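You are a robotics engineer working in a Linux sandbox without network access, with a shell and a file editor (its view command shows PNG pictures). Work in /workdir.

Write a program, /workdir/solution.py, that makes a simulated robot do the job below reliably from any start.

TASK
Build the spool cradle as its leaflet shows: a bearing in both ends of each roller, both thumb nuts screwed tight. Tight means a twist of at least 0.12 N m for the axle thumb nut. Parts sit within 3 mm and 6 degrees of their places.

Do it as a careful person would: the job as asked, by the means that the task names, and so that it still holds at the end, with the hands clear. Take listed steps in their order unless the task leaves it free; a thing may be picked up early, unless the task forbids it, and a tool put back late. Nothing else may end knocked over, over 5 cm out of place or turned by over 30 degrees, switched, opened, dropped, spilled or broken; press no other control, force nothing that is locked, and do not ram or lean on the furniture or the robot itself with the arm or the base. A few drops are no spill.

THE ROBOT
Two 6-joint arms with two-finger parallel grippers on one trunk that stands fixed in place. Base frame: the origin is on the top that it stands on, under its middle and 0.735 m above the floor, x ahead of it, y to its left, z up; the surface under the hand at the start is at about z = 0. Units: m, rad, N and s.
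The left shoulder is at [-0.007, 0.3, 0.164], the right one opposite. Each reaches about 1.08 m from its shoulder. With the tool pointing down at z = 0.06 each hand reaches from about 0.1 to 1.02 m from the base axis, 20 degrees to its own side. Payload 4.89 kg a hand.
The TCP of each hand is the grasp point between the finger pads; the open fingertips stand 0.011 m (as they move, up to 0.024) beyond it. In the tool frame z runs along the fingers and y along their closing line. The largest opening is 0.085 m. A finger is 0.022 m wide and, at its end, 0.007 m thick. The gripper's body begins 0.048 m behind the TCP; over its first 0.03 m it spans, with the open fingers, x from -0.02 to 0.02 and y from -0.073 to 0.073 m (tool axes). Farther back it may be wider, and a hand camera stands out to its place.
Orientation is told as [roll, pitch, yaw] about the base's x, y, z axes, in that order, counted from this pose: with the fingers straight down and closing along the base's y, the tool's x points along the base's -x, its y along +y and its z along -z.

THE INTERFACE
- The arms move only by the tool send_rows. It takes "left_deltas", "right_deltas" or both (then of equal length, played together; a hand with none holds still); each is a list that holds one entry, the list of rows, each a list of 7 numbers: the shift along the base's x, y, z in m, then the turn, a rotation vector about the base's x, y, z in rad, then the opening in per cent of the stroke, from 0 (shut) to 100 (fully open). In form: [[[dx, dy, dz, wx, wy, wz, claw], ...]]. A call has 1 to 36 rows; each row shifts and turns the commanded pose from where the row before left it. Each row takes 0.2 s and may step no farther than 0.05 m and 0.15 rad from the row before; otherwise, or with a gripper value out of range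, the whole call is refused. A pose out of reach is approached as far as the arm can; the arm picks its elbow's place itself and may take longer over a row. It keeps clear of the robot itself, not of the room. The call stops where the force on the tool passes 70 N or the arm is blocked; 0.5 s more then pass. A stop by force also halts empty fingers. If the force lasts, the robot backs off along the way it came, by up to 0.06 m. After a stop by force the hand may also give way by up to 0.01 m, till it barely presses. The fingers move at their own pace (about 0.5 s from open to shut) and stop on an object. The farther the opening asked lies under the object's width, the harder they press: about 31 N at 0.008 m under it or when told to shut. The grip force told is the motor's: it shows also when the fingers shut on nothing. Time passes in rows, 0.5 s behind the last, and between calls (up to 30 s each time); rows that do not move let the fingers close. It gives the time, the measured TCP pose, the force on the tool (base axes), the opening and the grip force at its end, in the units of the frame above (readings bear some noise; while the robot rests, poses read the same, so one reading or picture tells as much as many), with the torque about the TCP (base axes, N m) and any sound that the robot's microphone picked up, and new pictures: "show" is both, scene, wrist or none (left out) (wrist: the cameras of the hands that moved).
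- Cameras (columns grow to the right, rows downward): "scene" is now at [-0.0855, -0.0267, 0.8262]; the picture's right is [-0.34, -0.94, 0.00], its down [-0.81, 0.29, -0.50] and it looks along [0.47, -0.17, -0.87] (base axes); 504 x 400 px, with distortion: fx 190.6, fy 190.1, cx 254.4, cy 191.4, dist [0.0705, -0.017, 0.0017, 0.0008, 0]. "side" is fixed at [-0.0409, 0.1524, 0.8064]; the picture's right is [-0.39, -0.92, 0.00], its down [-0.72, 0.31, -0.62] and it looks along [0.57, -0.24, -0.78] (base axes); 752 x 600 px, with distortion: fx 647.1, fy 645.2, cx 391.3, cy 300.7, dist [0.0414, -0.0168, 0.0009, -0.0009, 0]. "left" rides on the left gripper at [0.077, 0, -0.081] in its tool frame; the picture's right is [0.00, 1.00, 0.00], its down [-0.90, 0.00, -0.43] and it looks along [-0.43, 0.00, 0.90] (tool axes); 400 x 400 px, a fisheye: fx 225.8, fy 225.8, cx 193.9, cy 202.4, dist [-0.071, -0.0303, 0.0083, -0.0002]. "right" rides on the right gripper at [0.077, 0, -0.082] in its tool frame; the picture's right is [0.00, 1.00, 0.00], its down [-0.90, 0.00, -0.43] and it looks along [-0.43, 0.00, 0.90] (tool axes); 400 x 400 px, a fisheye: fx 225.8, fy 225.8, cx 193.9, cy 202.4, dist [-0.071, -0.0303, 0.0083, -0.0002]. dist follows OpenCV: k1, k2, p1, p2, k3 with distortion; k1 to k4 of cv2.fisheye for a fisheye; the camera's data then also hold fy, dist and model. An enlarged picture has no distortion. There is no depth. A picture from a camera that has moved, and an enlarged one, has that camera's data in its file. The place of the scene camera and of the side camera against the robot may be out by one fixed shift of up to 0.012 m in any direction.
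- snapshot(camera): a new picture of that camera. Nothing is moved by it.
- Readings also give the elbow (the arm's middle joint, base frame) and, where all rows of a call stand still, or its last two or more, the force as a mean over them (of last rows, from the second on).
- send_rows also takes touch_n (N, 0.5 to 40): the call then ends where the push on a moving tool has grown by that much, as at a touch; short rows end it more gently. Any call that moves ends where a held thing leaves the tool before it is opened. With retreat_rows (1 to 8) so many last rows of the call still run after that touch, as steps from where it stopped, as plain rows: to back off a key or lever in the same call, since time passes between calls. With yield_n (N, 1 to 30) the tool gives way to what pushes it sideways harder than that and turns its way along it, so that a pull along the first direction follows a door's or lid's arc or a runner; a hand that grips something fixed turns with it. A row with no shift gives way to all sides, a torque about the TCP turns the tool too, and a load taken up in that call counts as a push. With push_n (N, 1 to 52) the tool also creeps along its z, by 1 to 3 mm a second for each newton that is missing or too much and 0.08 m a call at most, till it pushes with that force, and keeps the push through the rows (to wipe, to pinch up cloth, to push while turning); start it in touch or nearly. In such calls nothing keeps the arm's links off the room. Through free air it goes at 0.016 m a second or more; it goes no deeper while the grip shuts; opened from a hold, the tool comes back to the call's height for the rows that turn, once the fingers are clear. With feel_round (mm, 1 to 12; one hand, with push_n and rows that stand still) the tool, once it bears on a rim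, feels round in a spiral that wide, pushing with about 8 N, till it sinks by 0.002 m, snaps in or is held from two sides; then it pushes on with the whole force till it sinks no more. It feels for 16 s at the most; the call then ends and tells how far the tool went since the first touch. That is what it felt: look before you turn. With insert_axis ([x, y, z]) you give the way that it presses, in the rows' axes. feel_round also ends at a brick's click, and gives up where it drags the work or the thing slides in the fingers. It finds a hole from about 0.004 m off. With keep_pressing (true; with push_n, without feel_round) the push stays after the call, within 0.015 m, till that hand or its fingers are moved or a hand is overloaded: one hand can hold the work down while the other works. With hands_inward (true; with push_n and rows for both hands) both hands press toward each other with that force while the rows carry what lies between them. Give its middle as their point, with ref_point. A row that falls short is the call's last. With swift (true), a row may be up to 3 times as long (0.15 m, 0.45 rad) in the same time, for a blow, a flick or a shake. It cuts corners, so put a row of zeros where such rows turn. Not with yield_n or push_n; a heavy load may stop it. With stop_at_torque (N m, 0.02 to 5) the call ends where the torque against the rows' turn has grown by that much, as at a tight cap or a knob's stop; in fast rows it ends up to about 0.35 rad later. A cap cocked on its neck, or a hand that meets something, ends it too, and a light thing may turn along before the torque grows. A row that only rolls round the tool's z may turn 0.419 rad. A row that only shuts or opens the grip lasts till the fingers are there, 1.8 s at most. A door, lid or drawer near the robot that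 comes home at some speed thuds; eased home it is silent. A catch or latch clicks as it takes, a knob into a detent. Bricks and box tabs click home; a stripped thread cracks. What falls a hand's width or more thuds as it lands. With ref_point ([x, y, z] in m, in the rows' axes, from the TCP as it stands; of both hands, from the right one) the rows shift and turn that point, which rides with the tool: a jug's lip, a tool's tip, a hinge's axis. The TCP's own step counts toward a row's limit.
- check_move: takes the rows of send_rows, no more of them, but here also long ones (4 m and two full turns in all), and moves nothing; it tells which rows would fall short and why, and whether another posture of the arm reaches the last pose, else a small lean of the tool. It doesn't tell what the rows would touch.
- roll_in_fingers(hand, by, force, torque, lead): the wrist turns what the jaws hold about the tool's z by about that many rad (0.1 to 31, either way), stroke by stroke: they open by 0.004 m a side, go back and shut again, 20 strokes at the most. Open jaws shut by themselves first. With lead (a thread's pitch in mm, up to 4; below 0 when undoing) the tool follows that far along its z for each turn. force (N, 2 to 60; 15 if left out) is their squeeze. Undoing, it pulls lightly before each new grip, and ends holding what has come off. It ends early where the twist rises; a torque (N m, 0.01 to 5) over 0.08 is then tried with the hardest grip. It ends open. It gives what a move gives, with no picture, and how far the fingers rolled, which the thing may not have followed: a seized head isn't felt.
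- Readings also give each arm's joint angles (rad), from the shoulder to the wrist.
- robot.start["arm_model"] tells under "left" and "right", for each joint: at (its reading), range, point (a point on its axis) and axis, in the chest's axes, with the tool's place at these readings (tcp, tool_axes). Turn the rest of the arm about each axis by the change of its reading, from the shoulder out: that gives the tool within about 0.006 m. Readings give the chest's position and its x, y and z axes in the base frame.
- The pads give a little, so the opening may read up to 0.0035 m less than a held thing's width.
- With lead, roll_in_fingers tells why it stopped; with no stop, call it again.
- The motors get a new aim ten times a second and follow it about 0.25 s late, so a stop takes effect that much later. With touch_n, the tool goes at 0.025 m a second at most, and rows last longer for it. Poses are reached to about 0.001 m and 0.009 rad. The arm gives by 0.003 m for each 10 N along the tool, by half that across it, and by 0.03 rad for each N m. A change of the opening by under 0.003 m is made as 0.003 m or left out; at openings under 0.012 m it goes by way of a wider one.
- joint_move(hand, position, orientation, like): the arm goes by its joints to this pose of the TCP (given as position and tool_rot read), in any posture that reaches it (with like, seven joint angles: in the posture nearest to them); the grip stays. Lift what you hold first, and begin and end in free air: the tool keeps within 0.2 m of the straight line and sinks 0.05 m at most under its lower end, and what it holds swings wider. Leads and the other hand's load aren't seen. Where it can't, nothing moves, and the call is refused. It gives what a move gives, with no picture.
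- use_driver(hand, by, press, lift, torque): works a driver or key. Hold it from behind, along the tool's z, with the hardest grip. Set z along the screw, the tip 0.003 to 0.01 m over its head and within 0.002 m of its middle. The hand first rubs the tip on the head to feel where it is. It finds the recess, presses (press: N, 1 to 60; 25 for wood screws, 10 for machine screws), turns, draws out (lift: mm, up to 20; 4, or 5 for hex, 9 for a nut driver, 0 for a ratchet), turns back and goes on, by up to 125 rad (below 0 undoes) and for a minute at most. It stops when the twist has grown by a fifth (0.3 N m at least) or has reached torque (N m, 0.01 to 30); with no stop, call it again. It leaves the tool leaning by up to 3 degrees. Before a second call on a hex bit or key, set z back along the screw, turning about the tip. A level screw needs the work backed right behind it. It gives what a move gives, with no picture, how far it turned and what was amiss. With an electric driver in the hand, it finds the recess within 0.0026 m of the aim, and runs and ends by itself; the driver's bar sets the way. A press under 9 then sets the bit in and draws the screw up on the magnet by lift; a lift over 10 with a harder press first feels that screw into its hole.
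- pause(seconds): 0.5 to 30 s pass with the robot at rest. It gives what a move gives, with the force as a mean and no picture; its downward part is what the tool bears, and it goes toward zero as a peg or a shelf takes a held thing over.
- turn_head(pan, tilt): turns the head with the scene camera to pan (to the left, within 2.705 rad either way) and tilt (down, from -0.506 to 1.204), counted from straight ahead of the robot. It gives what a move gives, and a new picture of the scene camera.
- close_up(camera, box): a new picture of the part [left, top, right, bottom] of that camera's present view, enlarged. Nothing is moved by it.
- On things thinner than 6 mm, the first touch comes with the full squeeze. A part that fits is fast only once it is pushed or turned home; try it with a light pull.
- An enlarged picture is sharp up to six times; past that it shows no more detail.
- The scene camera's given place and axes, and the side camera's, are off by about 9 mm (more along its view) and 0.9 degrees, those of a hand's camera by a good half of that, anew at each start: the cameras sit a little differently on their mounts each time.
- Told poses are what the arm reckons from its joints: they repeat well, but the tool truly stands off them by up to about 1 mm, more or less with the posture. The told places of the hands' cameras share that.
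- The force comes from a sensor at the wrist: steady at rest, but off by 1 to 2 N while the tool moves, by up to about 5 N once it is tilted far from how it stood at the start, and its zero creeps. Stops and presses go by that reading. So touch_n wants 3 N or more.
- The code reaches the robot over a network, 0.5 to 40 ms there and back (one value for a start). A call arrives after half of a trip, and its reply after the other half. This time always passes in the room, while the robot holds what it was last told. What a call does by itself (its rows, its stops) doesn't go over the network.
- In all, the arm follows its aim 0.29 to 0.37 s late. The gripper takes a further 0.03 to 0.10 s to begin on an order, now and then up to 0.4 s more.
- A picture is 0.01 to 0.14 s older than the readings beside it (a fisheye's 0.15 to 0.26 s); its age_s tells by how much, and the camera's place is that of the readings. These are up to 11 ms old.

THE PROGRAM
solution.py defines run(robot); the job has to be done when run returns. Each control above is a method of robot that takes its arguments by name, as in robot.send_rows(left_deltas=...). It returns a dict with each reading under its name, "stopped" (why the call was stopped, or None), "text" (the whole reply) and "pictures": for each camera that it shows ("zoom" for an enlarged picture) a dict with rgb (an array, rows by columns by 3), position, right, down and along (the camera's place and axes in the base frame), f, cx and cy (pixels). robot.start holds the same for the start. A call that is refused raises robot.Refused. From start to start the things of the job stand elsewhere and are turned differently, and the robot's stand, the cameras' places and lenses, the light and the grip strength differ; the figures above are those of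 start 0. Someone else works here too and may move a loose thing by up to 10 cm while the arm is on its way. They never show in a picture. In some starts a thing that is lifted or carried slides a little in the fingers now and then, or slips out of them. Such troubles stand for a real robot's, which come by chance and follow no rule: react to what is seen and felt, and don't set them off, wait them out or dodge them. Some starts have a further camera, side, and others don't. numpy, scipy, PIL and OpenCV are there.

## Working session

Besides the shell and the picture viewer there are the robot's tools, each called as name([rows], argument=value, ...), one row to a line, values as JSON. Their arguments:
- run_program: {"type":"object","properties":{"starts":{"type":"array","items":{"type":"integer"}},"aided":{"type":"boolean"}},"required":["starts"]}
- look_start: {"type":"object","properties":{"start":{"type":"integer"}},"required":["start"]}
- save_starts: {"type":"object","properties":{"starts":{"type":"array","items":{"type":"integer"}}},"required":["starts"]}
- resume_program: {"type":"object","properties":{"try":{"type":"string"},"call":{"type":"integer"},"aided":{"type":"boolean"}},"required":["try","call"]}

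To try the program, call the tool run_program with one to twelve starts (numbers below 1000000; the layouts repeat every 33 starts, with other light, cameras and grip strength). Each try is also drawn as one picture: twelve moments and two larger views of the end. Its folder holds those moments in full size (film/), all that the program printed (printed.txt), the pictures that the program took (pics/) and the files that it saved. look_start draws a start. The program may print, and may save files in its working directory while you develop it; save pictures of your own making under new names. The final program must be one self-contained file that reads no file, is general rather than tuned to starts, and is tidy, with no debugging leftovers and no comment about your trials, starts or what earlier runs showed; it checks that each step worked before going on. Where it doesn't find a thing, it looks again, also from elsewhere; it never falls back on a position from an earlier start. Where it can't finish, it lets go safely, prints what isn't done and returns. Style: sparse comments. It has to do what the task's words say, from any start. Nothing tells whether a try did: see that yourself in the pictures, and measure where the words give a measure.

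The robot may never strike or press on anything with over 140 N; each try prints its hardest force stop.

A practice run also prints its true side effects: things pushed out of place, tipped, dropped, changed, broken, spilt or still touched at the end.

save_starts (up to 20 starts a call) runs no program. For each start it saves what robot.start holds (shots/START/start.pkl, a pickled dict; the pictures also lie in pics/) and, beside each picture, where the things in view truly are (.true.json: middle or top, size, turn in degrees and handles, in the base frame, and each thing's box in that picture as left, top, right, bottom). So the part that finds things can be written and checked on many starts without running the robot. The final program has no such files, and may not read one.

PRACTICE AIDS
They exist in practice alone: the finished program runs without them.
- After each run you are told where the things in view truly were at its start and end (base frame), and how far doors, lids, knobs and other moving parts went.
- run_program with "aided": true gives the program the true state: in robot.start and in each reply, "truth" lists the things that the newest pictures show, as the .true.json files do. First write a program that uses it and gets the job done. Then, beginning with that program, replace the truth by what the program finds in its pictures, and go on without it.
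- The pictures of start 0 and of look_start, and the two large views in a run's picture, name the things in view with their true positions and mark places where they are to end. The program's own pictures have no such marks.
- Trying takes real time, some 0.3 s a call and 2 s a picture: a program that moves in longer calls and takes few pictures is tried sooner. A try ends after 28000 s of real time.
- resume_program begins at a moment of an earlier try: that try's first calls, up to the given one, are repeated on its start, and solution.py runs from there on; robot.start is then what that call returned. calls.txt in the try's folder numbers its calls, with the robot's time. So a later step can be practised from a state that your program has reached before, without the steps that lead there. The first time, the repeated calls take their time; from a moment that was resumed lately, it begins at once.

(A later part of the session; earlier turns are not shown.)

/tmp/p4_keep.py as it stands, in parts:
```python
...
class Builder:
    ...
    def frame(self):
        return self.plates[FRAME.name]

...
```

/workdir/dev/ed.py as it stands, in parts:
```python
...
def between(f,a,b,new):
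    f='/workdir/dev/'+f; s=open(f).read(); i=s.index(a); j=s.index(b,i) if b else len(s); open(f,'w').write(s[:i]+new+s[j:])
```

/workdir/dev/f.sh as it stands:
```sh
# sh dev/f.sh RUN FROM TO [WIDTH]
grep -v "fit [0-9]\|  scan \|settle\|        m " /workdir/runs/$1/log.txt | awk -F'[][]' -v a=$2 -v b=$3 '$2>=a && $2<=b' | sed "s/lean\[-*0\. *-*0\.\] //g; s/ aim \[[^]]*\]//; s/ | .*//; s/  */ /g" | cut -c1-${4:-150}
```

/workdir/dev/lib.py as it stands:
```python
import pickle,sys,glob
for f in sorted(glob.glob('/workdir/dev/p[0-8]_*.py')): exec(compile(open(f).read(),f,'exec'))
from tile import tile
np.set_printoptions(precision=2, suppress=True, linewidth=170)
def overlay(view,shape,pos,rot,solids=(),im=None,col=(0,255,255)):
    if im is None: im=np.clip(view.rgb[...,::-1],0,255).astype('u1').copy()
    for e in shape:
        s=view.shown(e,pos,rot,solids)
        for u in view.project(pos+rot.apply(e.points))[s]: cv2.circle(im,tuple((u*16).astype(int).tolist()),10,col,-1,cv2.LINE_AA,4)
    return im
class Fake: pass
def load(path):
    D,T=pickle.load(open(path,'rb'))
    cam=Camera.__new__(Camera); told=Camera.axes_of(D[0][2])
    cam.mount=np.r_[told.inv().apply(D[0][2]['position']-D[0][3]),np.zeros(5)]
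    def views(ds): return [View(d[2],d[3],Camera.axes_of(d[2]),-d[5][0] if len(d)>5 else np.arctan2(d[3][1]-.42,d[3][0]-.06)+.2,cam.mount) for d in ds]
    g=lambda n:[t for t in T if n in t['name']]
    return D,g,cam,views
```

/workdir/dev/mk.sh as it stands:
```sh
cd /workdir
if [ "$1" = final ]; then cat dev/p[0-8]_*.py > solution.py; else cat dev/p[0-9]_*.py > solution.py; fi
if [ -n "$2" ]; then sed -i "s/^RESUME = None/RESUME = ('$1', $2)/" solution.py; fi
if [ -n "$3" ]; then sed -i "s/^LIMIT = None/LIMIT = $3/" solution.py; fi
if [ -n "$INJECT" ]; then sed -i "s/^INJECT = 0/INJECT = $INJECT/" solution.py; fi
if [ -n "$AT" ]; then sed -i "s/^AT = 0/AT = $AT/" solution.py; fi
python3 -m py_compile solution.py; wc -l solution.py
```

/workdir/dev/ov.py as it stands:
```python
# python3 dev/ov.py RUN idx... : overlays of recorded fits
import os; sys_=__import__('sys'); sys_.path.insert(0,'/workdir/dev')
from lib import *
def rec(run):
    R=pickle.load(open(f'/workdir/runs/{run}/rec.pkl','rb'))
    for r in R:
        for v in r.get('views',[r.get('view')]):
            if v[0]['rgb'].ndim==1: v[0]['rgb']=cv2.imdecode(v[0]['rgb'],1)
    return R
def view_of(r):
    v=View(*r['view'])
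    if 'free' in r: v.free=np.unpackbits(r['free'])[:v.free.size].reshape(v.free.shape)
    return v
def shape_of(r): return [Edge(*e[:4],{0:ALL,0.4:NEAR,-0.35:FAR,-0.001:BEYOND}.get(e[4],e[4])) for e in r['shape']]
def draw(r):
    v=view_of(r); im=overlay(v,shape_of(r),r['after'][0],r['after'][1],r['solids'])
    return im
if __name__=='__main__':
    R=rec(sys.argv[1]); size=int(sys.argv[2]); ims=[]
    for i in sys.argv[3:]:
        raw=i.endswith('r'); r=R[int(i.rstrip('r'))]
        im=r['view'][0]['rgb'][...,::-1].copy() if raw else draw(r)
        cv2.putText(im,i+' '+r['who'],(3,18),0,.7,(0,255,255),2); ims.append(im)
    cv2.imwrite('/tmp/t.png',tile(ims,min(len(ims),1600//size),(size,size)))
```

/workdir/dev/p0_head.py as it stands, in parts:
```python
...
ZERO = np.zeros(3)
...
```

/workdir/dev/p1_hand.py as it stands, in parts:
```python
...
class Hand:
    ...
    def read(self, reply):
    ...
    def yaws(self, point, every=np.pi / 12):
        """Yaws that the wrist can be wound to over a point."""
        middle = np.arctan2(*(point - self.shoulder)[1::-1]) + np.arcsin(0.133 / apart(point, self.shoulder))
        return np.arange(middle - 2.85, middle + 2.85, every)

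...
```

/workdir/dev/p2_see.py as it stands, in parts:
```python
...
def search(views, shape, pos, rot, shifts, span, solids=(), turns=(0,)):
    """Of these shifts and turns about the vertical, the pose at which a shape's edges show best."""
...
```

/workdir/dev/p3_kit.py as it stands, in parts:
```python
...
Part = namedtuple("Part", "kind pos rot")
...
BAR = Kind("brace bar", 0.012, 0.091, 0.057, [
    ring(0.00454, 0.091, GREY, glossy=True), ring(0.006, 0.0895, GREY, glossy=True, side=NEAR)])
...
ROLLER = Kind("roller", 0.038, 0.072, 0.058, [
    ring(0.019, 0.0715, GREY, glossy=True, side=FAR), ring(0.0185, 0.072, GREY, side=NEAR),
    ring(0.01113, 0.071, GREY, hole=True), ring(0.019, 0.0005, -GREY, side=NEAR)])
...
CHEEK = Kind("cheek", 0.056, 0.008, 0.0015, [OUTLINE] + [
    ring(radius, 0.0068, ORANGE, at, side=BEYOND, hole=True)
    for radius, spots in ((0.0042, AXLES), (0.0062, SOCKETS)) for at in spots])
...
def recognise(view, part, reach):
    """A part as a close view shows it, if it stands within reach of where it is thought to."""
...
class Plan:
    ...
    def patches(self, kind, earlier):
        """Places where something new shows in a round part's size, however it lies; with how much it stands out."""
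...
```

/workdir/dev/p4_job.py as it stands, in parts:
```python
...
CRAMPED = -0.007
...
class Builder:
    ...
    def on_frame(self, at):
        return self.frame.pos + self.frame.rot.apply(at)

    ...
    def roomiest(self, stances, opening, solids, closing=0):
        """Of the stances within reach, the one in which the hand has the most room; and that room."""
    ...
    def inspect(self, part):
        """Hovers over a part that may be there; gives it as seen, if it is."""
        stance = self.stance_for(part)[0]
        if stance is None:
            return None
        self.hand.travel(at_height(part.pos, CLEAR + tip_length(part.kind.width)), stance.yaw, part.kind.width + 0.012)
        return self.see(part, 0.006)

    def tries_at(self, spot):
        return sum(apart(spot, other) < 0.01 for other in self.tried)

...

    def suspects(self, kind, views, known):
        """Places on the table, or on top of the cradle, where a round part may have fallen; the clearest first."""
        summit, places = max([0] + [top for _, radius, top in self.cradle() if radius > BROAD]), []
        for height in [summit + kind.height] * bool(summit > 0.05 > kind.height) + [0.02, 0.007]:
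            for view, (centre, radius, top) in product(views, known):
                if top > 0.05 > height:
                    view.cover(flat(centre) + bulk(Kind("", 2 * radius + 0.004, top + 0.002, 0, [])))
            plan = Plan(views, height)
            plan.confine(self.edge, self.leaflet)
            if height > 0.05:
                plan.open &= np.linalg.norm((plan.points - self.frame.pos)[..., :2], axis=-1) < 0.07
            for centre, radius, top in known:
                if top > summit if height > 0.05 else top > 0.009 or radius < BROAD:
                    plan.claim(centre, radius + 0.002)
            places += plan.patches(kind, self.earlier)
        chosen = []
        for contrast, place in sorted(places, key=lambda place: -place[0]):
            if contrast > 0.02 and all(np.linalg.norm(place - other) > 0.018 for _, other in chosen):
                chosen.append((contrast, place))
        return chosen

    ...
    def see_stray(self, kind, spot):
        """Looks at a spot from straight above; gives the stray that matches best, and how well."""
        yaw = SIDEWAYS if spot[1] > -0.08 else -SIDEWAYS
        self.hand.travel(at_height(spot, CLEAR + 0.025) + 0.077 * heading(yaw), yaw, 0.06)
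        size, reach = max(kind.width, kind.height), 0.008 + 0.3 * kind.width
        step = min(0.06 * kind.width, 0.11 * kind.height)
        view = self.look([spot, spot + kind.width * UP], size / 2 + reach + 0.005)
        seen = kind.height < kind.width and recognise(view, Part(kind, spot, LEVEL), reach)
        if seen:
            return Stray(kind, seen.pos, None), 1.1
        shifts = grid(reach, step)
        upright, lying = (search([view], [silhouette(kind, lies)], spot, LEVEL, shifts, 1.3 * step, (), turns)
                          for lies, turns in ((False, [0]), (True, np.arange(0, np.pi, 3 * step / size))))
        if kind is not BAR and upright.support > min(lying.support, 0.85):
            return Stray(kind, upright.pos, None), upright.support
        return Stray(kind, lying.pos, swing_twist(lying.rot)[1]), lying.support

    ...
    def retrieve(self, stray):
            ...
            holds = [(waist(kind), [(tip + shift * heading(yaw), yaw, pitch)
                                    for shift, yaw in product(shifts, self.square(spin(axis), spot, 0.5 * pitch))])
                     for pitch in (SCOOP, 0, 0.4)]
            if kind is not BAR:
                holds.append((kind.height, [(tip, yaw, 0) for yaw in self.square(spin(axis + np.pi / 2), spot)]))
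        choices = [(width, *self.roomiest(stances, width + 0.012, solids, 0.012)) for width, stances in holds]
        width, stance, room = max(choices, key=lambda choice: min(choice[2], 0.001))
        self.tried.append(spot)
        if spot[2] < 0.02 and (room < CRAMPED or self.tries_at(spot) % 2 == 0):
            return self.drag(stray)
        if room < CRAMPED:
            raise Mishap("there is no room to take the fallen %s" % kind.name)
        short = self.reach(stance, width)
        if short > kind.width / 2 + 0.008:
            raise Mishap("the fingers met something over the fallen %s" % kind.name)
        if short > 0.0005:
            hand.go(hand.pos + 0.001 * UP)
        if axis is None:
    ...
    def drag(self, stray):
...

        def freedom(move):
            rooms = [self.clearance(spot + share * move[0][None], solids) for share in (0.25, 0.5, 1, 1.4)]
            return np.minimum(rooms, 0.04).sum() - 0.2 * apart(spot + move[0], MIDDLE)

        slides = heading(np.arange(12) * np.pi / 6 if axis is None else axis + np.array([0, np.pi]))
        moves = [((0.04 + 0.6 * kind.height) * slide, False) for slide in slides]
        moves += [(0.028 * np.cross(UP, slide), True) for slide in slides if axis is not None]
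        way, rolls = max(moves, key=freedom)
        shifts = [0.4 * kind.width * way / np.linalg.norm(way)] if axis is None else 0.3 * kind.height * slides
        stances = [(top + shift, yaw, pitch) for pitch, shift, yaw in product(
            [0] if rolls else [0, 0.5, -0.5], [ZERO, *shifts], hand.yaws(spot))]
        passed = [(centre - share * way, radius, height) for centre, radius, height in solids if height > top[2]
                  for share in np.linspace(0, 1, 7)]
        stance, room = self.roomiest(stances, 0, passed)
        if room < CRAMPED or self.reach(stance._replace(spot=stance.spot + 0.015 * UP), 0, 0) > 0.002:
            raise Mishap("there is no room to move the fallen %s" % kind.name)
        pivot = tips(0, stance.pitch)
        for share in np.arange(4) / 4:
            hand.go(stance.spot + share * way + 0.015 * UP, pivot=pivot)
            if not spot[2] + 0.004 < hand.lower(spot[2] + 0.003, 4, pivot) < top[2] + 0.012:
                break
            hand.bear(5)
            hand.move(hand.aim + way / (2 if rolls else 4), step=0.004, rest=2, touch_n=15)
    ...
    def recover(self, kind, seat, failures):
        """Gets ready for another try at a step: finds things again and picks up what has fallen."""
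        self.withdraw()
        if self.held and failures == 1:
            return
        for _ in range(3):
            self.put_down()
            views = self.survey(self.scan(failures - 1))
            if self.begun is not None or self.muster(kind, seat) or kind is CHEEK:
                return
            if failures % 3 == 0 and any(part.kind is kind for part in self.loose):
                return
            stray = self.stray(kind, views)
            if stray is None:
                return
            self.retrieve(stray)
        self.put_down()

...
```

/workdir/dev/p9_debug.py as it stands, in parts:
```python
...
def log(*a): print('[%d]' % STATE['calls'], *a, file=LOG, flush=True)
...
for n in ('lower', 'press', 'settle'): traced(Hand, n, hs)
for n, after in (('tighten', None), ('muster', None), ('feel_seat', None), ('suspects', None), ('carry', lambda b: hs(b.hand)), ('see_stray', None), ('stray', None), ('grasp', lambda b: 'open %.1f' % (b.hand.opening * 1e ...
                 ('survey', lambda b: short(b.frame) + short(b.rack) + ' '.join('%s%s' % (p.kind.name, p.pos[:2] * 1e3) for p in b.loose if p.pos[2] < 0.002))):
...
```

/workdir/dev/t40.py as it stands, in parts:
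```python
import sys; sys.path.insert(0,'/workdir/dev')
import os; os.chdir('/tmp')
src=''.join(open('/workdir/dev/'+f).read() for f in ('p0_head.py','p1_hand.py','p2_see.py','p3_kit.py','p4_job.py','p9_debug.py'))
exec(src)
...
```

```bash
cd /workdir; cat > dev/t41.py <<'E'
import re,glob,os,numpy as np
seen=set()
for d in sorted(glob.glob('/workdir/runs/0*')):
    if not os.path.exists(d+'/log.txt'): continue
    L=open(d+'/log.txt').read().split('\n'); g=None; ctx=''; kind=''; nheld=0
    for l in L:
        m=re.search(r'>> (mount|retrieve|put_down) ?\(?([a-z ]*)',l)
        if m and m[1]!='put_down': ctx=m[1]; 
        m=re.search(r'^\[(\d+)\] +grasp \(([a-z ]+) \[([^]]*)\]',l)
        if m: g=np.array(m[3].split(),float); kind=m[2]; c0=int(m[1])
        if '!!' in l and ('left the tool' in l or 'slipped out' in l) and g is not None:
            p=np.array(re.search(r'pos \[([^]]*)\]',l)[1].split(),float); c=int(re.match(r'\[(\d+)',l)[1])
            row=re.search(r'row (\d+)',l)
            print(os.path.basename(d),ctx,kind,'calls after grasp',c-c0,'row',row and row[1],'way %.0f z %.0f'%(np.hypot(*(p-g)[:2]),p[2]))
E
python3 dev/t41.py | grep -v retrieve
```

```text
038_start5 mount brace bar calls after grasp 2 row 14 way 254 z 207
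040_start38 mount bearing calls after grasp 8 row 1 way 351 z 150
041_start71 mount brace bar calls after grasp 4 row 4 way 270 z 209
041_start73 mount bearing calls after grasp 2 row 5 way 117 z 153
047_start165 mount brace bar calls after grasp 2 row 5 way 112 z 124
057_start198 mount brace bar calls after grasp 4 row 6 way 276 z 209
057_start200 mount roller calls after grasp 2 row 10 way 143 z 116
```

```bash
cd /workdir; sh dev/f.sh 057_start198 287 297 190 | grep -v see_stray | cut -c1-170; sh dev/f.sh 057_start205 158 168 190 | grep -v see_stray| cut -c1-170;  sh dev/f.sh 057_start205 303 312 190 | grep -v see_stray| cut -c1-170; sh dev/f.sh 057_start200 446 446 190 | grep -v see_stray| cut -c1-170; grep "^\[286\].*TRUTH\|^\[27.\].*TRUTH" runs/057_start198/log.txt | cut -c1-600
```

```text
[287] stray roller [6] -> (roller [ 435.4 -250.9 0. ] 1.3300) 
[287] >> retrieve (roller [ 435.4 -250.9 0. ] 1.3300)
[287] roomiest None room -inf
[287] roomiest [[ 432.5 -262.5 10. ], -1.8116, 0] room 0.3
[287] roomiest [[ 432.5 -262.5 10. ], -1.8116, 0.4000] room 11.3
[287] roomiest [[ 435.4 -250.9 10. ], -3.3824, 0] room 16.8
[290] lower 0.0100 5 [ 10. 0. -23.] -> 0.0103 pos [ 432.7 -262.3 35.3] F [-0.7 0.3 0.4] open 44.4 
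[291] grasp (roller [ 444. -215.9 19. ] lean[ 87.4 -21.5] yaw-103.8) 0.0320 -> None open 31.8
[291] >> put_down
[291] roomiest [[ 500. -160. 0.], 0.8625, 0.8000] room 13.1
[295] @ send_rows {'touch_n': 4} ['stopped in row 18 (left hand): the held thing left the tool; the commanded pose is now the measured one'] [0.4928, -0.1687, 0.1026] [-0
[295] lower 0.0130 4 [ -4.4 0. -19.7] -> 0.0862 pos [ 492.8 -168.7 102.6] F [-0.3 0.7 0. ] open 0.0 stopped in row
[295] !! the roller met something on its way down pos [ 492.8 -168.7 102.6] F [-0.3 0.7 0. ] open 0.0 stopped in row
[295] >> recover roller [44. 10. 11.] 2
[296] >> put_down
[158] stray bearing [6] -> (bearing [642.4 -35.3 5. ] None) 
[158] >> retrieve (bearing [642.4 -35.3 5. ] None)
[158] roomiest [[642.4 -35.3 6.5], -2.0239, 0] room 0.3
[158] roomiest [[645.4 -29. 6.5], -2.0239, 0] room 7.2
[158] roomiest [[642.4 -35.3 6.5], 1.6413, 0.3500] room 17.1
[160] lower 0.0065 5 [ 0. 0. -23.7] -> 0.0101 pos [645.9 -28.6 33.8] F [0.4 0.1 1.6] open 34.0 stopped in row
[162] grasp (bearing [642.4 -35.3 5. ] yaw0.0) 0.0220 -> None open 20.8
[162] >> put_down
[162] roomiest [[220.5 28.4 6.8], -1.6326, -0.0000] room 34.8
[166] @ send_rows {'touch_n': 4} ['stopped in row 18 (left hand): the held thing left the tool; the commanded pose is now the measured one'] [0.221, 0.0282, 0.0927] [0.6,
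[166] lower -0.0025 4 [ 8.4 0. -26.9] -> 0.0658 pos [221. 28.2 92.7] F [ 0.6 -0.1 0.8] open 0.0 stopped in row
[166] !! the bearing met something on its way down pos [221. 28.2 92.7] F [ 0.6 -0.1 0.8] open 0.0 stopped in row
[166] >> recover bearing [-44. 10. 11.] 2
[167] >> put_down
[303] stray roller [6] -> (roller [537.4 -39.2 0. ] 0.4750) 
[303] >> retrieve (roller [537.4 -39.2 0. ] 0.4750)
[303] roomiest [[537.4 -39.2 10. ], 0.4750, 0.8000] room 1.4
[303] roomiest [[526.7 -44.6 10. ], -2.6666, 0] room 6.2
[303] roomiest [[526.7 -44.6 10. ], -2.6666, 0.4000] room 6.8
[303] roomiest [[537.4 -39.2 10. ], -1.0958, 0] room 2.3
[306] lower 0.0100 5 [ 10. 0. -23.] -> 0.0097 pos [546.2 -34.7 32.9] F [0.4 0.9 1.4] open 44.4 
[307] grasp (roller [505.4 -55.6 19. ] lean[-41.2 80. ] yaw27.2) 0.0320 -> None open 30.8
[307] >> put_down
[307] roomiest [[222.8 24.2 22.4], -2.1562, -0.7728] room 32.0
[311] @ send_rows {'touch_n': 4} ['heard: thud', 'stopped in row 3 (left hand): the held thing left the tool; the commanded pose is now the measured one'] [0.2276, 0.0315
[311] lower 0.0300 4 [ 3.1 0. -16.8] -> 0.1523 pos [227.6 31.5 162.1] F [ 0.5 0.4 -0.2] open 0.0 stopped in row
[311] !! the roller met something on its way down pos [227.6 31.5 162.1] F [ 0.5 0.4 -0.2] open 0.0 stopped in row
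[311] >> recover roller [-44. 10. 11.] 2
[311] >> put_down
[446] stray spacer [6] -> (spacer [409.8 -79.4 0. ] 1.0800) 
[446] >> retrieve (spacer [409.8 -79.4 0. ] 1.0800)
[446] roomiest [[413.1 -73.2 1.5], 1.0800, 0.8000] room -12.8
[446] roomiest [[413.1 -73.2 1.5], -2.0616, 0] room -12.5
[446] roomiest [[413.1 -73.2 1.5], 1.0800, 0.4000] room -12.8
[446] roomiest [[409.8 -79.4 1.5], -0.4908, 0] room -45.5
[446] >> drag (spacer [409.8 -79.4 0. ] 1.0800)
[446] roomiest [[410.9 -77.3 14. ], -1.7572, 0] room -17.3
[446] !! there is no room to move the fallen spacer pos [406.2 -7.4 152.9] F [ 0.1 -0.5 0.6] open 60.3 
[446] >> recover spacer [-44. 10. 83.] 2
[446] >> put_down
[272]    TRUTH bearing[678 -29  15]/0 bearing[637 -21  15]/0 bearing[ 368 -223   15]/0 bearing[ 284 -195   15]/0 roller[272 -82  36]/0 roller[ 434 -254   19]/90 | frame[ 329 -200   55]/0 bearing[678 -29  15]/0 bearing[637 -21  15]/0 bearing[ 368 -223   15]/0 bearing[ 284 -195   15]/0 roller[272 -82  36]/0 spacer[483 -78   4]/0 bar[ 349 -190   54]/180 roller[ 434 -254   19]/90 spacer[ 187 -104    4]/0 bar[ 320 -180   54]/0 cheek[339  22   4]/0 nut[517  23   7]/0 nut[ 255 -280    7]/0 leaflet[ 546 -414  133]/0 rack[648 -73  11]/0
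```

```bash
cd /workdir; cat > /tmp/e.py <<'E'
import sys; sys.path.insert(0,'/workdir/dev'); from ed import *
F='p4_job.py'
sub(F,'''        for height in [summit + kind.height] * bool(summit > 0.05 > kind.height) + [0.02, 0.007]:
''','''        levels = [(summit + kind.height, kind)] if summit > 0.05 > kind.height else []
        if kind is BAR:
            # It may also have landed on its end.
            levels.append((0.045, kind._replace(height=kind.width)))
        for height, looks in levels + [(0.02, kind), (0.007, kind)]:
''')
sub(F,'places += plan.patches(kind, self.earlier)','places += plan.patches(looks, self.earlier)')
sub(F,'seen = kind.height < kind.width and recognise(','seen = kind is not ROLLER and recognise(')
between(F,'        way, rolls = max(moves, key=freedom)','        if room < CRAMPED or self.reach','''        for way, rolls in sorted(moves, key=freedom, reverse=True)[:3]:
            shifts = [0.4 * kind.width * way / np.linalg.norm(way)] if axis is None else 0.3 * kind.height * slides
            stances = [(top + shift, yaw, pitch) for pitch, shift, yaw in product(
                [0] if rolls else [0, 0.5, -0.5], [ZERO, *shifts], hand.yaws(spot))]
            passed = [(centre - share * way, radius, height) for centre, radius, height in solids if height > top[2]
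                      for share in np.linspace(0, 1, 7)]
            stance, room = self.roomiest(stances, 0, passed)
            if room > CRAMPED:
                break
''')
sub(F,'''        if spot[2] < 0.02 and (room < CRAMPED or self.tries_at(spot) % 2 == 0):
''','''        low = spot[2] < 0.02 and (axis is not None or kind.height < kind.width)
        if low and (room < CRAMPED or self.tries_at(spot) % 2 == 0):
''')
sub(F,'''    def suspects(self, kind''','''    def cheek_on_top(self, seat):
        """Tells whether the cheek has dropped onto the cradle: into its place, or to be taken from there."""
        cheek = self.inspect(Part(CHEEK, self.on_frame(seat), self.frame.rot))
        if cheek and np.linalg.norm(cheek.pos - self.on_frame(seat)) < 0.005:
            self.begun = seat[2]
        elif cheek:
            self.loose.insert(0, cheek)
        return cheek is not None

    def suspects(self, kind''')
sub(F,'''        if self.held and failures == 1:
            return
''','''        if (failures == 1 if self.held else kind is CHEEK and self.cheek_on_top(seat)):
            return
''')
sub('p9_debug.py',"('feel_seat', None),","('feel_seat', None), ('cheek_on_top', None),")
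E
python3 /tmp/e.py; awk 'length>120' dev/p[0-4]_*.py; ls runs/057_start20[0124] | grep "state\|:" | tr '\n' ' ';  AT=42 sh dev/mk.sh 057_start201 31 2
```

```text
runs/057_start200: state_142.pkl state_185.pkl state_205.pkl state_278.pkl state_297.pkl state_32.pkl state_338.pkl state_376.pkl state_399.pkl state_51.pkl state_624.pkl state_772.pkl state_809.pkl state_81.pkl state_99.pkl runs/057_start201: state_129.pkl state_167.pkl state_205.pkl state_243.pkl state_281.pkl state_31.pkl state_317.pkl state_353.pkl state_393.pkl state_431.pkl state_471.pkl state_511.pkl state_78.pkl state_97.pkl runs/057_start202: state_136.pkl state_172.pkl state_210.pkl state_246.pkl state_282.pkl state_31.pkl state_320.pkl state_358.pkl state_398.pkl state_436.pkl state_474.pkl state_514.pkl state_79.pkl state_98.pkl runs/057_start204: state_119.pkl state_162.pkl state_181.pkl state_201.pkl state_236.pkl state_271.pkl state_290.pkl state_309.pkl state_31.pkl state_352.pkl state_50.pkl state_71.pkl 1620 solution.py
```

resume_program(try="057_start201", call=42, aided=true)

```text
start 201: the program ran to its end; ended at 226 s after 96 calls; force stops 0; side effects: none; picture: runs/058_start201/film.png
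truly, at the start (base frame, m): cradle frame middle [0.48, -0.164, 0.055], turned -20.0 degrees; sealed roller bearing middle [0.678, 0.017, 0.015], turned 164.0 degrees; sealed roller bearing middle [0.637, 0.029, 0.015], turned 164.0 degrees; sealed roller bearing middle [0.666, -0.023, 0.015], turned 164.0 degrees; sealed roller bearing middle [0.625, -0.012, 0.015], turned 164.0 degrees; flanged roller middle [0.274, 0.006, 0.036], turned 23.0 degrees; axle spacer middle [0.271, -0.099, 0.004], turned 144.0 degrees; brace bar middle [0.65, -0.077, 0.051], turned 164.0 degrees; flanged roller middle [0.291, -0.2, 0.036], turned -150.0 degrees; axle spacer middle [0.349, -0.114, 0.004], turned 60.0 degrees; brace bar middle [0.61, -0.065, 0.051], turned 164.0 degrees; cradle cheek middle [0.482, 0.008, 0.004], turned 1.0 degrees; axle thumb nut middle [0.415, -0.074, 0.007], turned 85.0 degrees; axle thumb nut middle [0.159, 0.006, 0.007], turned 30.0 degrees; spool cradle leaflet middle [0.498, -0.403, 0.133], turned 172.0 degrees; bearing rack middle [0.644, -0.024, 0.011], turned 164.0 degrees
truly, at the end (base frame, m): cradle frame middle [0.48, -0.165, 0.055], turned -20.0 degrees; sealed roller bearing middle [0.678, 0.017, 0.015], turned 164.0 degrees; sealed roller bearing middle [0.637, 0.029, 0.015], turned 164.0 degrees; sealed roller bearing middle [0.666, -0.023, 0.015], turned 164.0 degrees; sealed roller bearing middle [0.625, -0.012, 0.015], turned 164.0 degrees; flanged roller middle [0.274, 0.006, 0.036], turned 23.0 degrees; axle spacer middle [0.271, -0.099, 0.004], turned 144.0 degrees; brace bar middle [0.461, -0.174, 0.054], turned -136.0 degrees; flanged roller middle [0.291, -0.2, 0.036], turned -150.0 degrees; axle spacer middle [0.349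, -0.114, 0.004], turned 60.0 degrees; brace bar middle [0.489, -0.184, 0.054], turned 36.0 degrees; cradle cheek middle [0.482, 0.008, 0.004], turned 1.0 degrees; axle thumb nut middle [0.415, -0.074, 0.007], turned 85.0 degrees; axle thumb nut middle [0.159, 0.006, 0.007], turned 30.0 degrees; spool cradle leaflet middle [0.498, -0.403, 0.133], turned 172.0 degrees; bearing rack middle [0.644, -0.024, 0.011], turned 164.0 degrees
Stopped: 'limit'
Not fitted: bearing, bearing, roller, roller, bearing, bearing, spacer, spacer, cheek, thumb nut, thumb nut
```

```bash
cd /workdir; sh dev/f.sh 058_start201 42 120 170 | grep "see_stray\|!!\|>> \| stray\|muster\|grasp\|suspects\|TRUTH\|heard" | cut -c1-140 | head -24; AT=46 sh dev/mk.sh 057_start202 31 2
```

```text
[42] >> recover brace bar [ 15. -15. 8.] 2
[42] >> put_down
[55] TRUTH bar[650 -77 51]/0 bar[ 574 -100 46]/0
[65] muster brace bar [ 15. -15. 8.] -> False 
[65] suspects brace bar [6] [21] -> [9] 
[68] see_stray brace bar [ 574. -100. 0.] -> [(brace bar [ 574. -100.2 0. ] None), 1.1000] 
[68] stray brace bar [6] -> (brace bar [ 574. -100.2 0. ] None) 
[68] >> retrieve (brace bar [ 574. -100.2 0. ] None)
[71] grasp (brace bar [ 574. -100.2 0. ] yaw0.0) 0.0120 -> None open 11.5
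[71] >> put_down
[91] TRUTH bar[650 -77 51]/0 bar[520 -80 46]/0
[97] muster brace bar [ 15. -15. 8.] -> True 
[97] >> mount brace bar [ 15. -15. 8.]
[104] grasp (brace bar [520.1 -80. 0. ] yaw13.6) 0.0120 -> None open 11.5
[116] >> mount brace bar [-15. -15. 8.]
1620 solution.py
```

resume_program(try="057_start202", call=46, aided=true)

```text
start 202: the program ran to its end; ended at 1179 s after 571 calls; force stops 0; side effects: none; picture: runs/059_start202/film.png
truly, at the start (base frame, m): cradle frame middle [0.553, -0.172, 0.055], turned -16.0 degrees; sealed roller bearing middle [0.663, 0.024, 0.015], turned -162.0 degrees; sealed roller bearing middle [0.623, 0.011, 0.015], turned -162.0 degrees; sealed roller bearing middle [0.675, -0.016, 0.015], turned -162.0 degrees; sealed roller bearing middle [0.635, -0.029, 0.015], turned -162.0 degrees; flanged roller middle [0.357, -0.182, 0.036], turned 32.0 degrees; axle spacer middle [0.455, -0.158, 0.004], turned 56.0 degrees; brace bar middle [0.692, -0.069, 0.051], turned -162.0 degrees; flanged roller middle [0.247, 0.029, 0.036], turned 4.0 degrees; axle spacer middle [0.461, -0.045, 0.004], turned -91.0 degrees; brace bar middle [0.652, -0.082, 0.051], turned -162.0 degrees; cradle cheek middle [0.528, -0.025, 0.004], turned 94.0 degrees; axle thumb nut middle [0.353, 0.053, 0.007], turned 125.0 degrees; axle thumb nut middle [0.22, -0.218, 0.007], turned -177.0 degrees; spool cradle leaflet middle [0.517, -0.356, 0.133], turned -174.0 degrees; bearing rack middle [0.658, -0.029, 0.011], turned -162.0 degrees
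truly, at the end (base frame, m): cradle frame middle [0.554, -0.172, 0.055], turned -16.0 degrees; sealed roller bearing middle [0.663, 0.024, 0.015], turned -162.0 degrees; sealed roller bearing middle [0.623, 0.011, 0.015], turned -162.0 degrees; sealed roller bearing middle [0.675, -0.016, 0.015], turned -162.0 degrees; sealed roller bearing middle [0.635, -0.029, 0.015], turned -162.0 degrees; flanged roller middle [0.357, -0.182, 0.036], turned 32.0 degrees; axle spacer middle [0.455, -0.158, 0.004], turned 56.0 degrees; brace bar middle [0.564, -0.19, 0.054], turned 110.0 degrees; flanged roller middle [0.247, 0.029, 0.036], turned 4.0 degrees; axle spacer middle [0.461, -0.045, 0.004], turned -91.0 degrees; brace bar middle [0.5, -0.178, 0.054], turned -167.0 degrees; cradle cheek middle [0.528, -0.025, 0.004], turned 94.0 degrees; axle thumb nut middle [0.353, 0.053, 0.007], turned 125.0 degrees; axle thumb nut middle [0.22, -0.218, 0.007], turned -177.0 degrees; green grease pot middle [0.105, 0.135, 0.03], turned 90.0 degrees; yellow glue stick middle [0.05, 0.175, 0.044], turned 90.0 degrees
Stopped: no brace bar is to be seen
Not fitted: brace bar, bearing, bearing, roller, roller, bearing, bearing, spacer, spacer, cheek, thumb nut, thumb nut
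```

```bash
cd /workdir; sh dev/f.sh 059_start202 42 130 170 | grep "see_stray\|!!\|>> \| stray\|muster\|grasp\|suspects\|TRUTH\|heard" | cut -c1-140 | head -24
```

```text
[46] >> recover brace bar [ 15. -15. 8.] 2
[46] >> put_down
[58] TRUTH bar[692 -69 51]/0 bar[ 499 -178 54]/0
[68] muster brace bar [ 15. -15. 8.] -> False 
[68] suspects brace bar [6] [21] -> [8] 
[71] see_stray brace bar [ 170. -280. 0.] -> [(brace bar [ 170.6 -277.9 0. ] 1.5666), 0.4629] 
[73] see_stray brace bar [ 310. -250. 0.] -> [(brace bar [ 304.9 -261.6 0. ] 1.5191), 0.2682] 
[75] see_stray brace bar [ 502. -180. 8.] -> [(brace bar [ 491.8 -179.4 8. ] 2.6110), 0.3677] 
[77] see_stray brace bar [ 600. -184. 8.] -> [(brace bar [ 597.8 -173.3 8. ] 2.3736), 0.1422] 
[79] see_stray brace bar [ 518. -194. 0.] -> [(brace bar [ 525.8 -199.8 0. ] 2.8721), 0.4748] 
[81] see_stray brace bar [ 476. -174. 0.] -> [(brace bar [ 486. -183.4 0. ] 2.4686), 0.3475] 
[83] see_stray brace bar [ 168. -248. 0.] -> [(brace bar [ 170.1 -258.9 0. ] 1.5666), 0.4667] 
[85] see_stray brace bar [652. -4. 5.] -> [(brace bar [654.1 7.4 5. ] 1.0919), 0.4373] 
[85] stray brace bar [6] -> None 
[85] >> mount brace bar [ 15. -15. 8.]
[92] grasp (brace bar [691.7 -69.3 5. ] yaw0.0) 0.0120 -> None open 12.1
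[105] >> mount brace bar [-15. -15. 8.]
[105] !! no brace bar is to be seen pos [ 563.3 -190.2 151.3] F [-0.3 0.5 0.2] open 20.3 
[105] >> recover brace bar [-15. -15. 8.] 1
[105] >> put_down
[118] TRUTH bar[ 564 -190 54]/0 bar[ 500 -178 54]/0
[128] muster brace bar [-15. -15. 8.] -> False 
[128] suspects brace bar [6] [21] -> [11] 
```

```bash
cd /workdir; grep "fit.*recognise" runs/059_start202/log.txt | awk -F'[][]' '$2==75 || ($2>128 && $2<140)' | cut -c1-110; i=$(grep "fit.*recognise" runs/059_start202/log.txt | awk -F'[][]' '$2==75' | awk '{print $3}'); j=$(grep "fit.*recognise" runs/058_start201/log.txt | awk -F'[][]' '$2==68' | awk '{print $3}'); grep "fit $j " runs/058_start201/log.txt | cut -c1-110; python3 dev/ov.py 059_start202 600 ${i}r $i
```

```text
[75]      fit 8 recognise moved [-0.   0.1  0. ] [0. 0. 0.] support 0.35 
[131]      fit 25 recognise moved [0.1 0.  0. ] [0. 0. 0.] support 0.26 
[133]      fit 26 recognise moved [0.4 0.2 0. ] [0. 0. 0.] support 0.33 
[135]      fit 27 recognise moved [0.  0.4 0. ] [0. 0. 0.] support 0.28 
[137]      fit 28 recognise moved [-0.1 -0.   0. ] [0. 0. 0.] support 0.27 
[139]      fit 29 recognise moved [0.7 0.  0. ] [0. 0. 0.] support 0.32 
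[68]      fit 6 recognise moved [ 0.1 -0.1  0. ] [0. 0. 0.] support 0.87 
```

View /tmp/t.png

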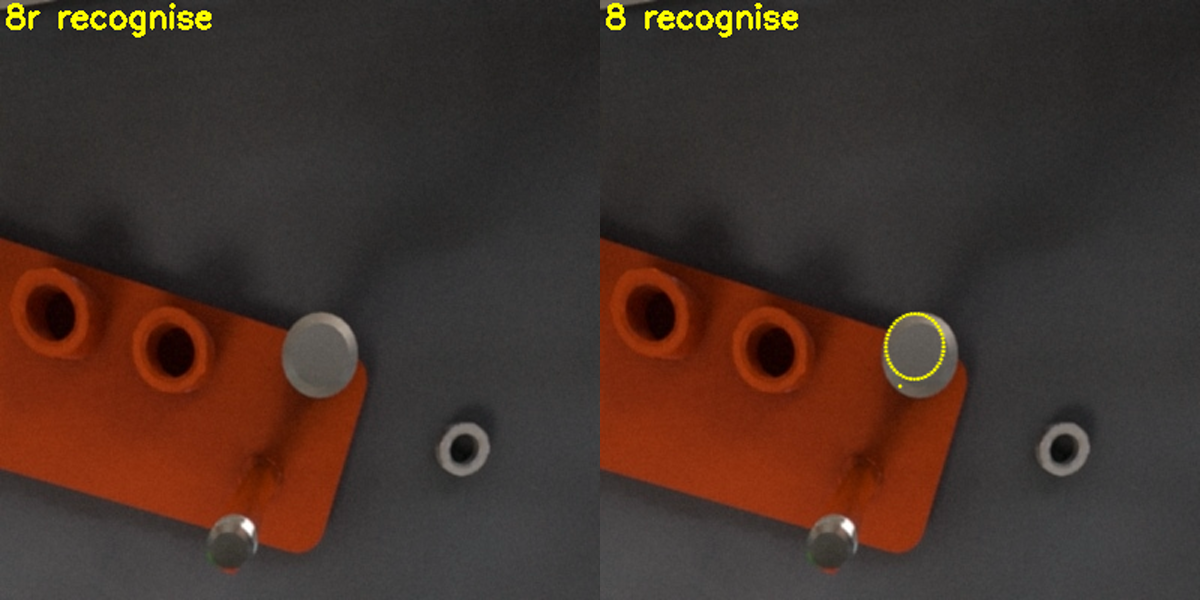

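```bash
cd /workdir; python3 - <<'E'
import sys; sys.path.insert(0,'/workdir/dev'); from ed import *
sub('p4_job.py','if kind is not BAR and upright.support >','if upright.support >')
E
AT=46 sh dev/mk.sh 057_start202 31 2
```

```text
1620 solution.py
```

resume_program(try="057_start202", call=46, aided=true)

```text
start 202: the program ran to its end; ended at 1529 s after 757 calls; force stops 0; side effects: none; picture: runs/060_start202/film.png
truly, at the start (base frame, m): cradle frame middle [0.553, -0.172, 0.055], turned -16.0 degrees; sealed roller bearing middle [0.663, 0.024, 0.015], turned -162.0 degrees; sealed roller bearing middle [0.623, 0.011, 0.015], turned -162.0 degrees; sealed roller bearing middle [0.675, -0.016, 0.015], turned -162.0 degrees; sealed roller bearing middle [0.635, -0.029, 0.015], turned -162.0 degrees; flanged roller middle [0.357, -0.182, 0.036], turned 32.0 degrees; axle spacer middle [0.455, -0.158, 0.004], turned 56.0 degrees; brace bar middle [0.692, -0.069, 0.051], turned -162.0 degrees; flanged roller middle [0.247, 0.029, 0.036], turned 4.0 degrees; axle spacer middle [0.461, -0.045, 0.004], turned -91.0 degrees; brace bar middle [0.652, -0.082, 0.051], turned -162.0 degrees; cradle cheek middle [0.528, -0.025, 0.004], turned 94.0 degrees; axle thumb nut middle [0.353, 0.053, 0.007], turned 125.0 degrees; axle thumb nut middle [0.22, -0.218, 0.007], turned -177.0 degrees; spool cradle leaflet middle [0.517, -0.356, 0.133], turned -174.0 degrees; bearing rack middle [0.658, -0.029, 0.011], turned -162.0 degrees
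truly, at the end (base frame, m): cradle frame middle [0.553, -0.172, 0.055], turned -16.0 degrees; sealed roller bearing middle [0.663, 0.024, 0.015], turned -162.0 degrees; sealed roller bearing middle [0.623, 0.011, 0.015], turned -162.0 degrees; sealed roller bearing middle [0.675, -0.016, 0.015], turned -162.0 degrees; sealed roller bearing middle [0.635, -0.029, 0.015], turned -162.0 degrees; flanged roller middle [0.357, -0.182, 0.036], turned 32.0 degrees; axle spacer middle [0.455, -0.158, 0.004], turned 56.0 degrees; brace bar middle [0.563, -0.191, 0.054], turned 110.0 degrees; flanged roller middle [0.247, 0.028, 0.036], turned 4.0 degrees; axle spacer middle [0.461, -0.045, 0.004], turned -91.0 degrees; brace bar middle [0.534, -0.182, 0.054], turned -76.0 degrees; cradle cheek middle [0.528, -0.025, 0.004], turned 94.0 degrees; axle thumb nut middle [0.353, 0.053, 0.007], turned 125.0 degrees; axle thumb nut middle [0.22, -0.218, 0.007], turned -177.0 degrees; spool cradle leaflet middle [0.517, -0.356, 0.133], turned -174.0 degrees; bearing rack middle [0.658, -0.029, 0.011], turned -162.0 degrees
Stopped: 'limit'
Not fitted: bearing, bearing, roller, roller, bearing, bearing, spacer, spacer, cheek, thumb nut, thumb nut
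```

```bash
cd /workdir; sh dev/f.sh 060_start202 42 130 170 | grep "see_stray\|!!\|>> \| stray\|muster\|grasp\|suspects\|TRUTH\|heard" | cut -c1-140 | head -24; AT=325 sh dev/mk.sh 057_start204 309
```

```text
[46] >> recover brace bar [ 15. -15. 8.] 2
[46] >> put_down
[58] TRUTH bar[692 -69 51]/0 bar[ 499 -178 54]/0
[68] muster brace bar [ 15. -15. 8.] -> False 
[68] suspects brace bar [6] [21] -> [11] 
[71] see_stray brace bar [ 502. -180. 8.] -> [(brace bar [ 498.3 -178.6 8. ] None), 0.8609] 
[73] see_stray brace bar [168. 126. 0.] -> [(brace bar [170.1 134.6 0. ] 1.5666), 0.4900] 
[75] see_stray brace bar [172. 42. 0.] -> [(brace bar [170.5 34.7 0. ] 1.5903), 0.4486] 
[77] see_stray brace bar [168. 96. 0.] -> [(brace bar [170.1 90.2 0. ] 1.5666), 0.4495] 
[79] see_stray brace bar [652. -4. 5.] -> [(brace bar [663.4 -13.4 5. ] None), 0.6747] 
[81] see_stray brace bar [ 482. -178. 0.] -> [(brace bar [ 489.1 -178.1 0. ] 2.6110), 0.3548] 
[83] see_stray brace bar [540. 46. 0.] -> [(brace bar [535.6 45.9 0. ] None), 0.2885] 
[85] see_stray brace bar [646. 20. 5.] -> [(brace bar [656. 20.6 5. ] None), 0.9597] 
[87] see_stray brace bar [ 526. -208. 0.] -> [(brace bar [ 536.7 -203. 0. ] 2.8484), 0.4600] 
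[89] see_stray brace bar [164. 90. 0.] -> [(brace bar [170.4 87. 0. ] 1.5666), 0.4537] 
[91] see_stray brace bar [592. 40. 0.] -> [(brace bar [588.3 28.4 0. ] 2.7297), 0.3211] 
[91] stray brace bar [6] -> (brace bar [656. 20.6 5. ] None) 
[91] >> retrieve (brace bar [656. 20.6 5. ] None)
[96] !! the fingers missed the brace bar pos [655.8 20.4 87.4] F [ 0.1 -0.1 0.3] open 20.0 
[96] >> recover brace bar [ 15. -15. 8.] 1
[97] >> put_down
[110] TRUTH bar[692 -69 51]/0 bar[ 499 -178 54]/0
[120] muster brace bar [ 15. -15. 8.] -> False 
[120] suspects brace bar [6] [21] -> [10] 
1620 solution.py
```

resume_program(try="057_start204", call=325, aided=true)

```text
start 204: the program ran to its end; ended at 985 s after 183 calls; force stops 0; side effects: none; picture: runs/061_start204/film.png
truly, at the start (base frame, m): cradle frame middle [0.449, -0.193, 0.055], turned -101.0 degrees; sealed roller bearing middle [0.634, -0.094, 0.015], turned -167.0 degrees; sealed roller bearing middle [0.593, -0.103, 0.015], turned -167.0 degrees; sealed roller bearing middle [0.643, -0.135, 0.015], turned -167.0 degrees; sealed roller bearing middle [0.602, -0.144, 0.015], turned -167.0 degrees; flanged roller middle [0.233, -0.193, 0.036], turned -120.0 degrees; axle spacer middle [0.531, -0.217, 0.004], turned 3.0 degrees; brace bar middle [0.656, -0.189, 0.051], turned -167.0 degrees; flanged roller middle [0.172, -0.04, 0.036], turned -86.0 degrees; axle spacer middle [0.357, -0.085, 0.004], turned 80.0 degrees; brace bar middle [0.615, -0.199, 0.051], turned -167.0 degrees; cradle cheek middle [0.454, -0.04, 0.004], turned -140.0 degrees; axle thumb nut middle [0.253, 0.01, 0.007], turned 109.0 degrees; axle thumb nut middle [0.439, 0.071, 0.007], turned -126.0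 degrees; spool cradle leaflet middle [0.545, -0.418, 0.133], turned -179.0 degrees; bed probe middle [0.826, -0.005, 0.01], turned -180.0 degrees
truly, at the end (base frame, m): cradle frame middle [0.449, -0.194, 0.055], turned -94.0 degrees; sealed roller bearing middle [0.463, -0.151, 0.08], turned 137.0 degrees; sealed roller bearing middle [0.456, -0.239, 0.08], turned 139.0 degrees; sealed roller bearing middle [0.462, -0.151, 0.015], turned 135.0 degrees; sealed roller bearing middle [0.456, -0.239, 0.015], turned 125.0 degrees; flanged roller middle [0.457, -0.239, 0.047], turned -85.0 degrees; axle spacer middle [0.457, -0.238, 0.087], turned 125.0 degrees; brace bar middle [0.435, -0.178, 0.054], turned -172.0 degrees; flanged roller middle [0.463, -0.151, 0.047], turned -55.0 degrees; axle spacer middle [0.463, -0.151, 0.087], turned 90.0 degrees; brace bar middle [0.433, -0.208, 0.054], turned -82.0 degrees; cradle cheek middle [0.449, -0.194, 0.095], turned -94.0 degrees; axle thumb nut middle [0.456, -0.239, 0.107], turned 114.0 degrees; axle thumb nut middle [0.462, -0.151, 0.107], turned -125.0 degrees; bearing rack middle [0.624, -0.146, 0.011], turned -167.0 degrees; spool cradle leaflet middle [0.545, -0.418, 0.133], turned -179.0 degrees
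The spool cradle is built.
```

```bash
cd /workdir; grep "cheek_on_top\|!!\|>> \|fit.*recognise\|tighten" runs/061_start204/log.txt | cut -c1-140 | head -14; AT=412 sh dev/mk.sh 057_start200 399 10
```

```text
[325] >> recover cheek [ 0.  0. 91.] 2
[327]      fit 0 recognise moved [-0.7 -0.6  0. ] [ 0.   0.  -0.2] support 0.34 
[327]      fit 1 recognise moved [ 0.9 -1.2 -1.6] [-1.4 -9.8  0. ] support 0.64 
[327]    cheek_on_top [ 0.  0. 91.] -> True 
[327] >> mount cheek [ 0.  0. 91.]
[327] >> mount thumb nut [44. 10. 99.]
[330]      fit 2 recognise moved [ 0.2 -0.2  0. ] [0. 0. 0.] support 1.00 
[333]      fit 3 recognise moved [ 0. -0.  0.] [0. 0. 0.] support 1.00 
[409]    tighten -0.0175 0.1005 -> 0.2142 
[415] >> mount thumb nut [-44.  10.  99.]
[417]      fit 7 recognise moved [0.1 0.1 0. ] [0. 0. 0.] support 1.00 
[420]      fit 8 recognise moved [0.  0.2 0. ] [0. 0. 0.] support 1.00 
[500]    tighten -0.0238 0.1005 -> 0.2337 
[506] >> put_down
1620 solution.py
```

resume_program(try="057_start200", call=412, aided=true)

```text
start 200: the program ran to its end; ended at 1366 s after 435 calls; force stops 0; side effects: none; picture: runs/062_start200/film.png
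truly, at the start (base frame, m): cradle frame middle [0.449, -0.113, 0.055], turned 10.0 degrees; sealed roller bearing middle [0.633, -0.066, 0.015], turned 162.0 degrees; sealed roller bearing middle [0.593, -0.053, 0.015], turned 162.0 degrees; sealed roller bearing middle [0.62, -0.106, 0.015], turned 162.0 degrees; sealed roller bearing middle [0.58, -0.093, 0.015], turned 162.0 degrees; flanged roller middle [0.174, -0.041, 0.036], turned 10.0 degrees; axle spacer middle [0.529, 0.042, 0.004], turned -58.0 degrees; brace bar middle [0.603, -0.159, 0.051], turned 162.0 degrees; flanged roller middle [0.309, -0.113, 0.036], turned -123.0 degrees; axle spacer middle [0.306, -0.182, 0.004], turned -169.0 degrees; brace bar middle [0.563, -0.147, 0.051], turned 162.0 degrees; cradle cheek middle [0.422, 0.009, 0.004], turned -73.0 degrees; axle thumb nut middle [0.318, -0.025, 0.007], turned -89.0 degrees; axle thumb nut middle [0.339, 0.025, 0.007], turned -11.0 degrees; spool cradle leaflet middle [0.522, -0.384, 0.133], turned -164.0 degrees; bearing rack middle [0.598, -0.106, 0.011], turned 162.0 degrees
truly, at the end (base frame, m): cradle frame middle [0.452, -0.113, 0.055], turned 10.0 degrees; sealed roller bearing middle [0.407, -0.11, 0.08], turned -169.0 degrees; sealed roller bearing middle [0.494, -0.096, 0.08], turned 169.0 degrees; sealed roller bearing middle [0.407, -0.11, 0.015], turned -172.0 degrees; sealed roller bearing middle [0.494, -0.096, 0.015], turned 115.0 degrees; flanged roller middle [0.407, -0.11, 0.047], turned 61.0 degrees; axle spacer middle [0.41, -0.078, 0.006], turned -28.0 degrees; brace bar middle [0.44, -0.13, 0.054], turned -23.0 degrees; flanged roller middle [0.494, -0.096, 0.047], turned -155.0 degrees; axle spacer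 middle [0.493, -0.096, 0.087], turned 178.0 degrees; brace bar middle [0.469, -0.125, 0.054], turned 39.0 degrees; cradle cheek middle [0.422, 0.009, 0.004], turned -73.0 degrees; axle thumb nut middle [0.318, -0.025, 0.007], turned -89.0 degrees; axle thumb nut middle [0.339, 0.025, 0.007], turned -11.0 degrees; bearing rack middle [0.598, -0.106, 0.011], turned 162.0 degrees; spool cradle leaflet middle [0.522, -0.384, 0.133], turned -164.0 degrees
Stopped: no spacer is to be seen
Not fitted: spacer, cheek, thumb nut, thumb nut
```

```bash
cd /workdir; sh dev/f.sh 062_start200 412 620 170 | grep "!!\|>> \| stray\|muster\|grasp\|TRUTH\|heard\|lower" | grep -v "put_down\|recover" | cut -c1-120 | head -30
```

```text
[424] TRUTH spacer[410 -78 6]/90 spacer[493 -96 87]/0
[428] lower 0.0860 4 [ 0. 0. -23.7] -> 0.0855 pos [ 407.4 -110.9 109.2] F [ 0.2 -0.3 0.4] open 10.8 
[429] muster spacer [-44. 10. 83.] -> False 
[442] stray spacer [6] -> (spacer [410. -78.9 0. ] 1.0800) 
[442] >> retrieve (spacer [410. -78.9 0. ] 1.0800)
[442] >> drag (spacer [410. -78.9 0. ] 1.0800)
[442] !! there is no room to move the fallen spacer pos [402.7 -9.2 153.1] F [ 0.1 -0.7 0.3] open 60.3 
[455] TRUTH spacer[410 -78 6]/90 spacer[493 -96 87]/0
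[459] lower 0.0860 4 [ 0. 0. -23.7] -> 0.0859 pos [ 407.7 -110. 109.6] F [-0.1 -0.4 0.6] open 10.8 
[460] muster spacer [-44. 10. 83.] -> False 
[479] stray spacer [6] -> (spacer [409.8 -79.1 0. ] 1.0800) 
[479] >> retrieve (spacer [409.8 -79.1 0. ] 1.0800)
[479] >> drag (spacer [409.8 -79.1 0. ] 1.0800)
[479] !! there is no room to move the fallen spacer pos [ 423.9 -150.8 152.5] F [ 0.3 -0.1 0.2] open 60.3 
[492] TRUTH spacer[410 -78 6]/90 spacer[493 -96 87]/0
[496] lower 0.0860 4 [ 0. 0. -23.7] -> 0.0861 pos [ 407.6 -110.4 109.8] F [ 0.5 -0.2 0.5] open 10.8 
[497] muster spacer [-44. 10. 83.] -> False 
[518] stray spacer [6] -> (spacer [409.8 -79.1 0. ] 1.0800) 
[518] >> retrieve (spacer [409.8 -79.1 0. ] 1.0800)
[518] >> drag (spacer [409.8 -79.1 0. ] 1.0800)
[518] !! there is no room to move the fallen spacer pos [519.9 -29. 153. ] F [-0.2 -0.5 0.7] open 60.1 
[531] TRUTH spacer[410 -78 6]/90 spacer[493 -96 87]/0
[535] lower 0.0860 4 [ 0. 0. -23.7] -> 0.0860 pos [ 407.5 -110.7 109.7] F [ 0.2 -0.6 0.4] open 10.8 
[536] muster spacer [-44. 10. 83.] -> False 
[553] stray spacer [6] -> (spacer [410.1 -78.2 0. ] 1.0800) 
[553] >> retrieve (spacer [410.1 -78.2 0. ] 1.0800)
[553] >> drag (spacer [410.1 -78.2 0. ] 1.0800)
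[553] !! there is no room to move the fallen spacer pos [383.6 -58.9 152.7] F [ 0.2 -0.6 0.5] open 60.3 
[566] TRUTH spacer[410 -78 6]/90 spacer[493 -96 87]/0
[570] lower 0.0860 4 [ 0. 0. -23.7] -> 0.0860 pos [ 407.8 -110.6 109.7] F [ 0.5 -0.3 0.8] open 10.8 
```

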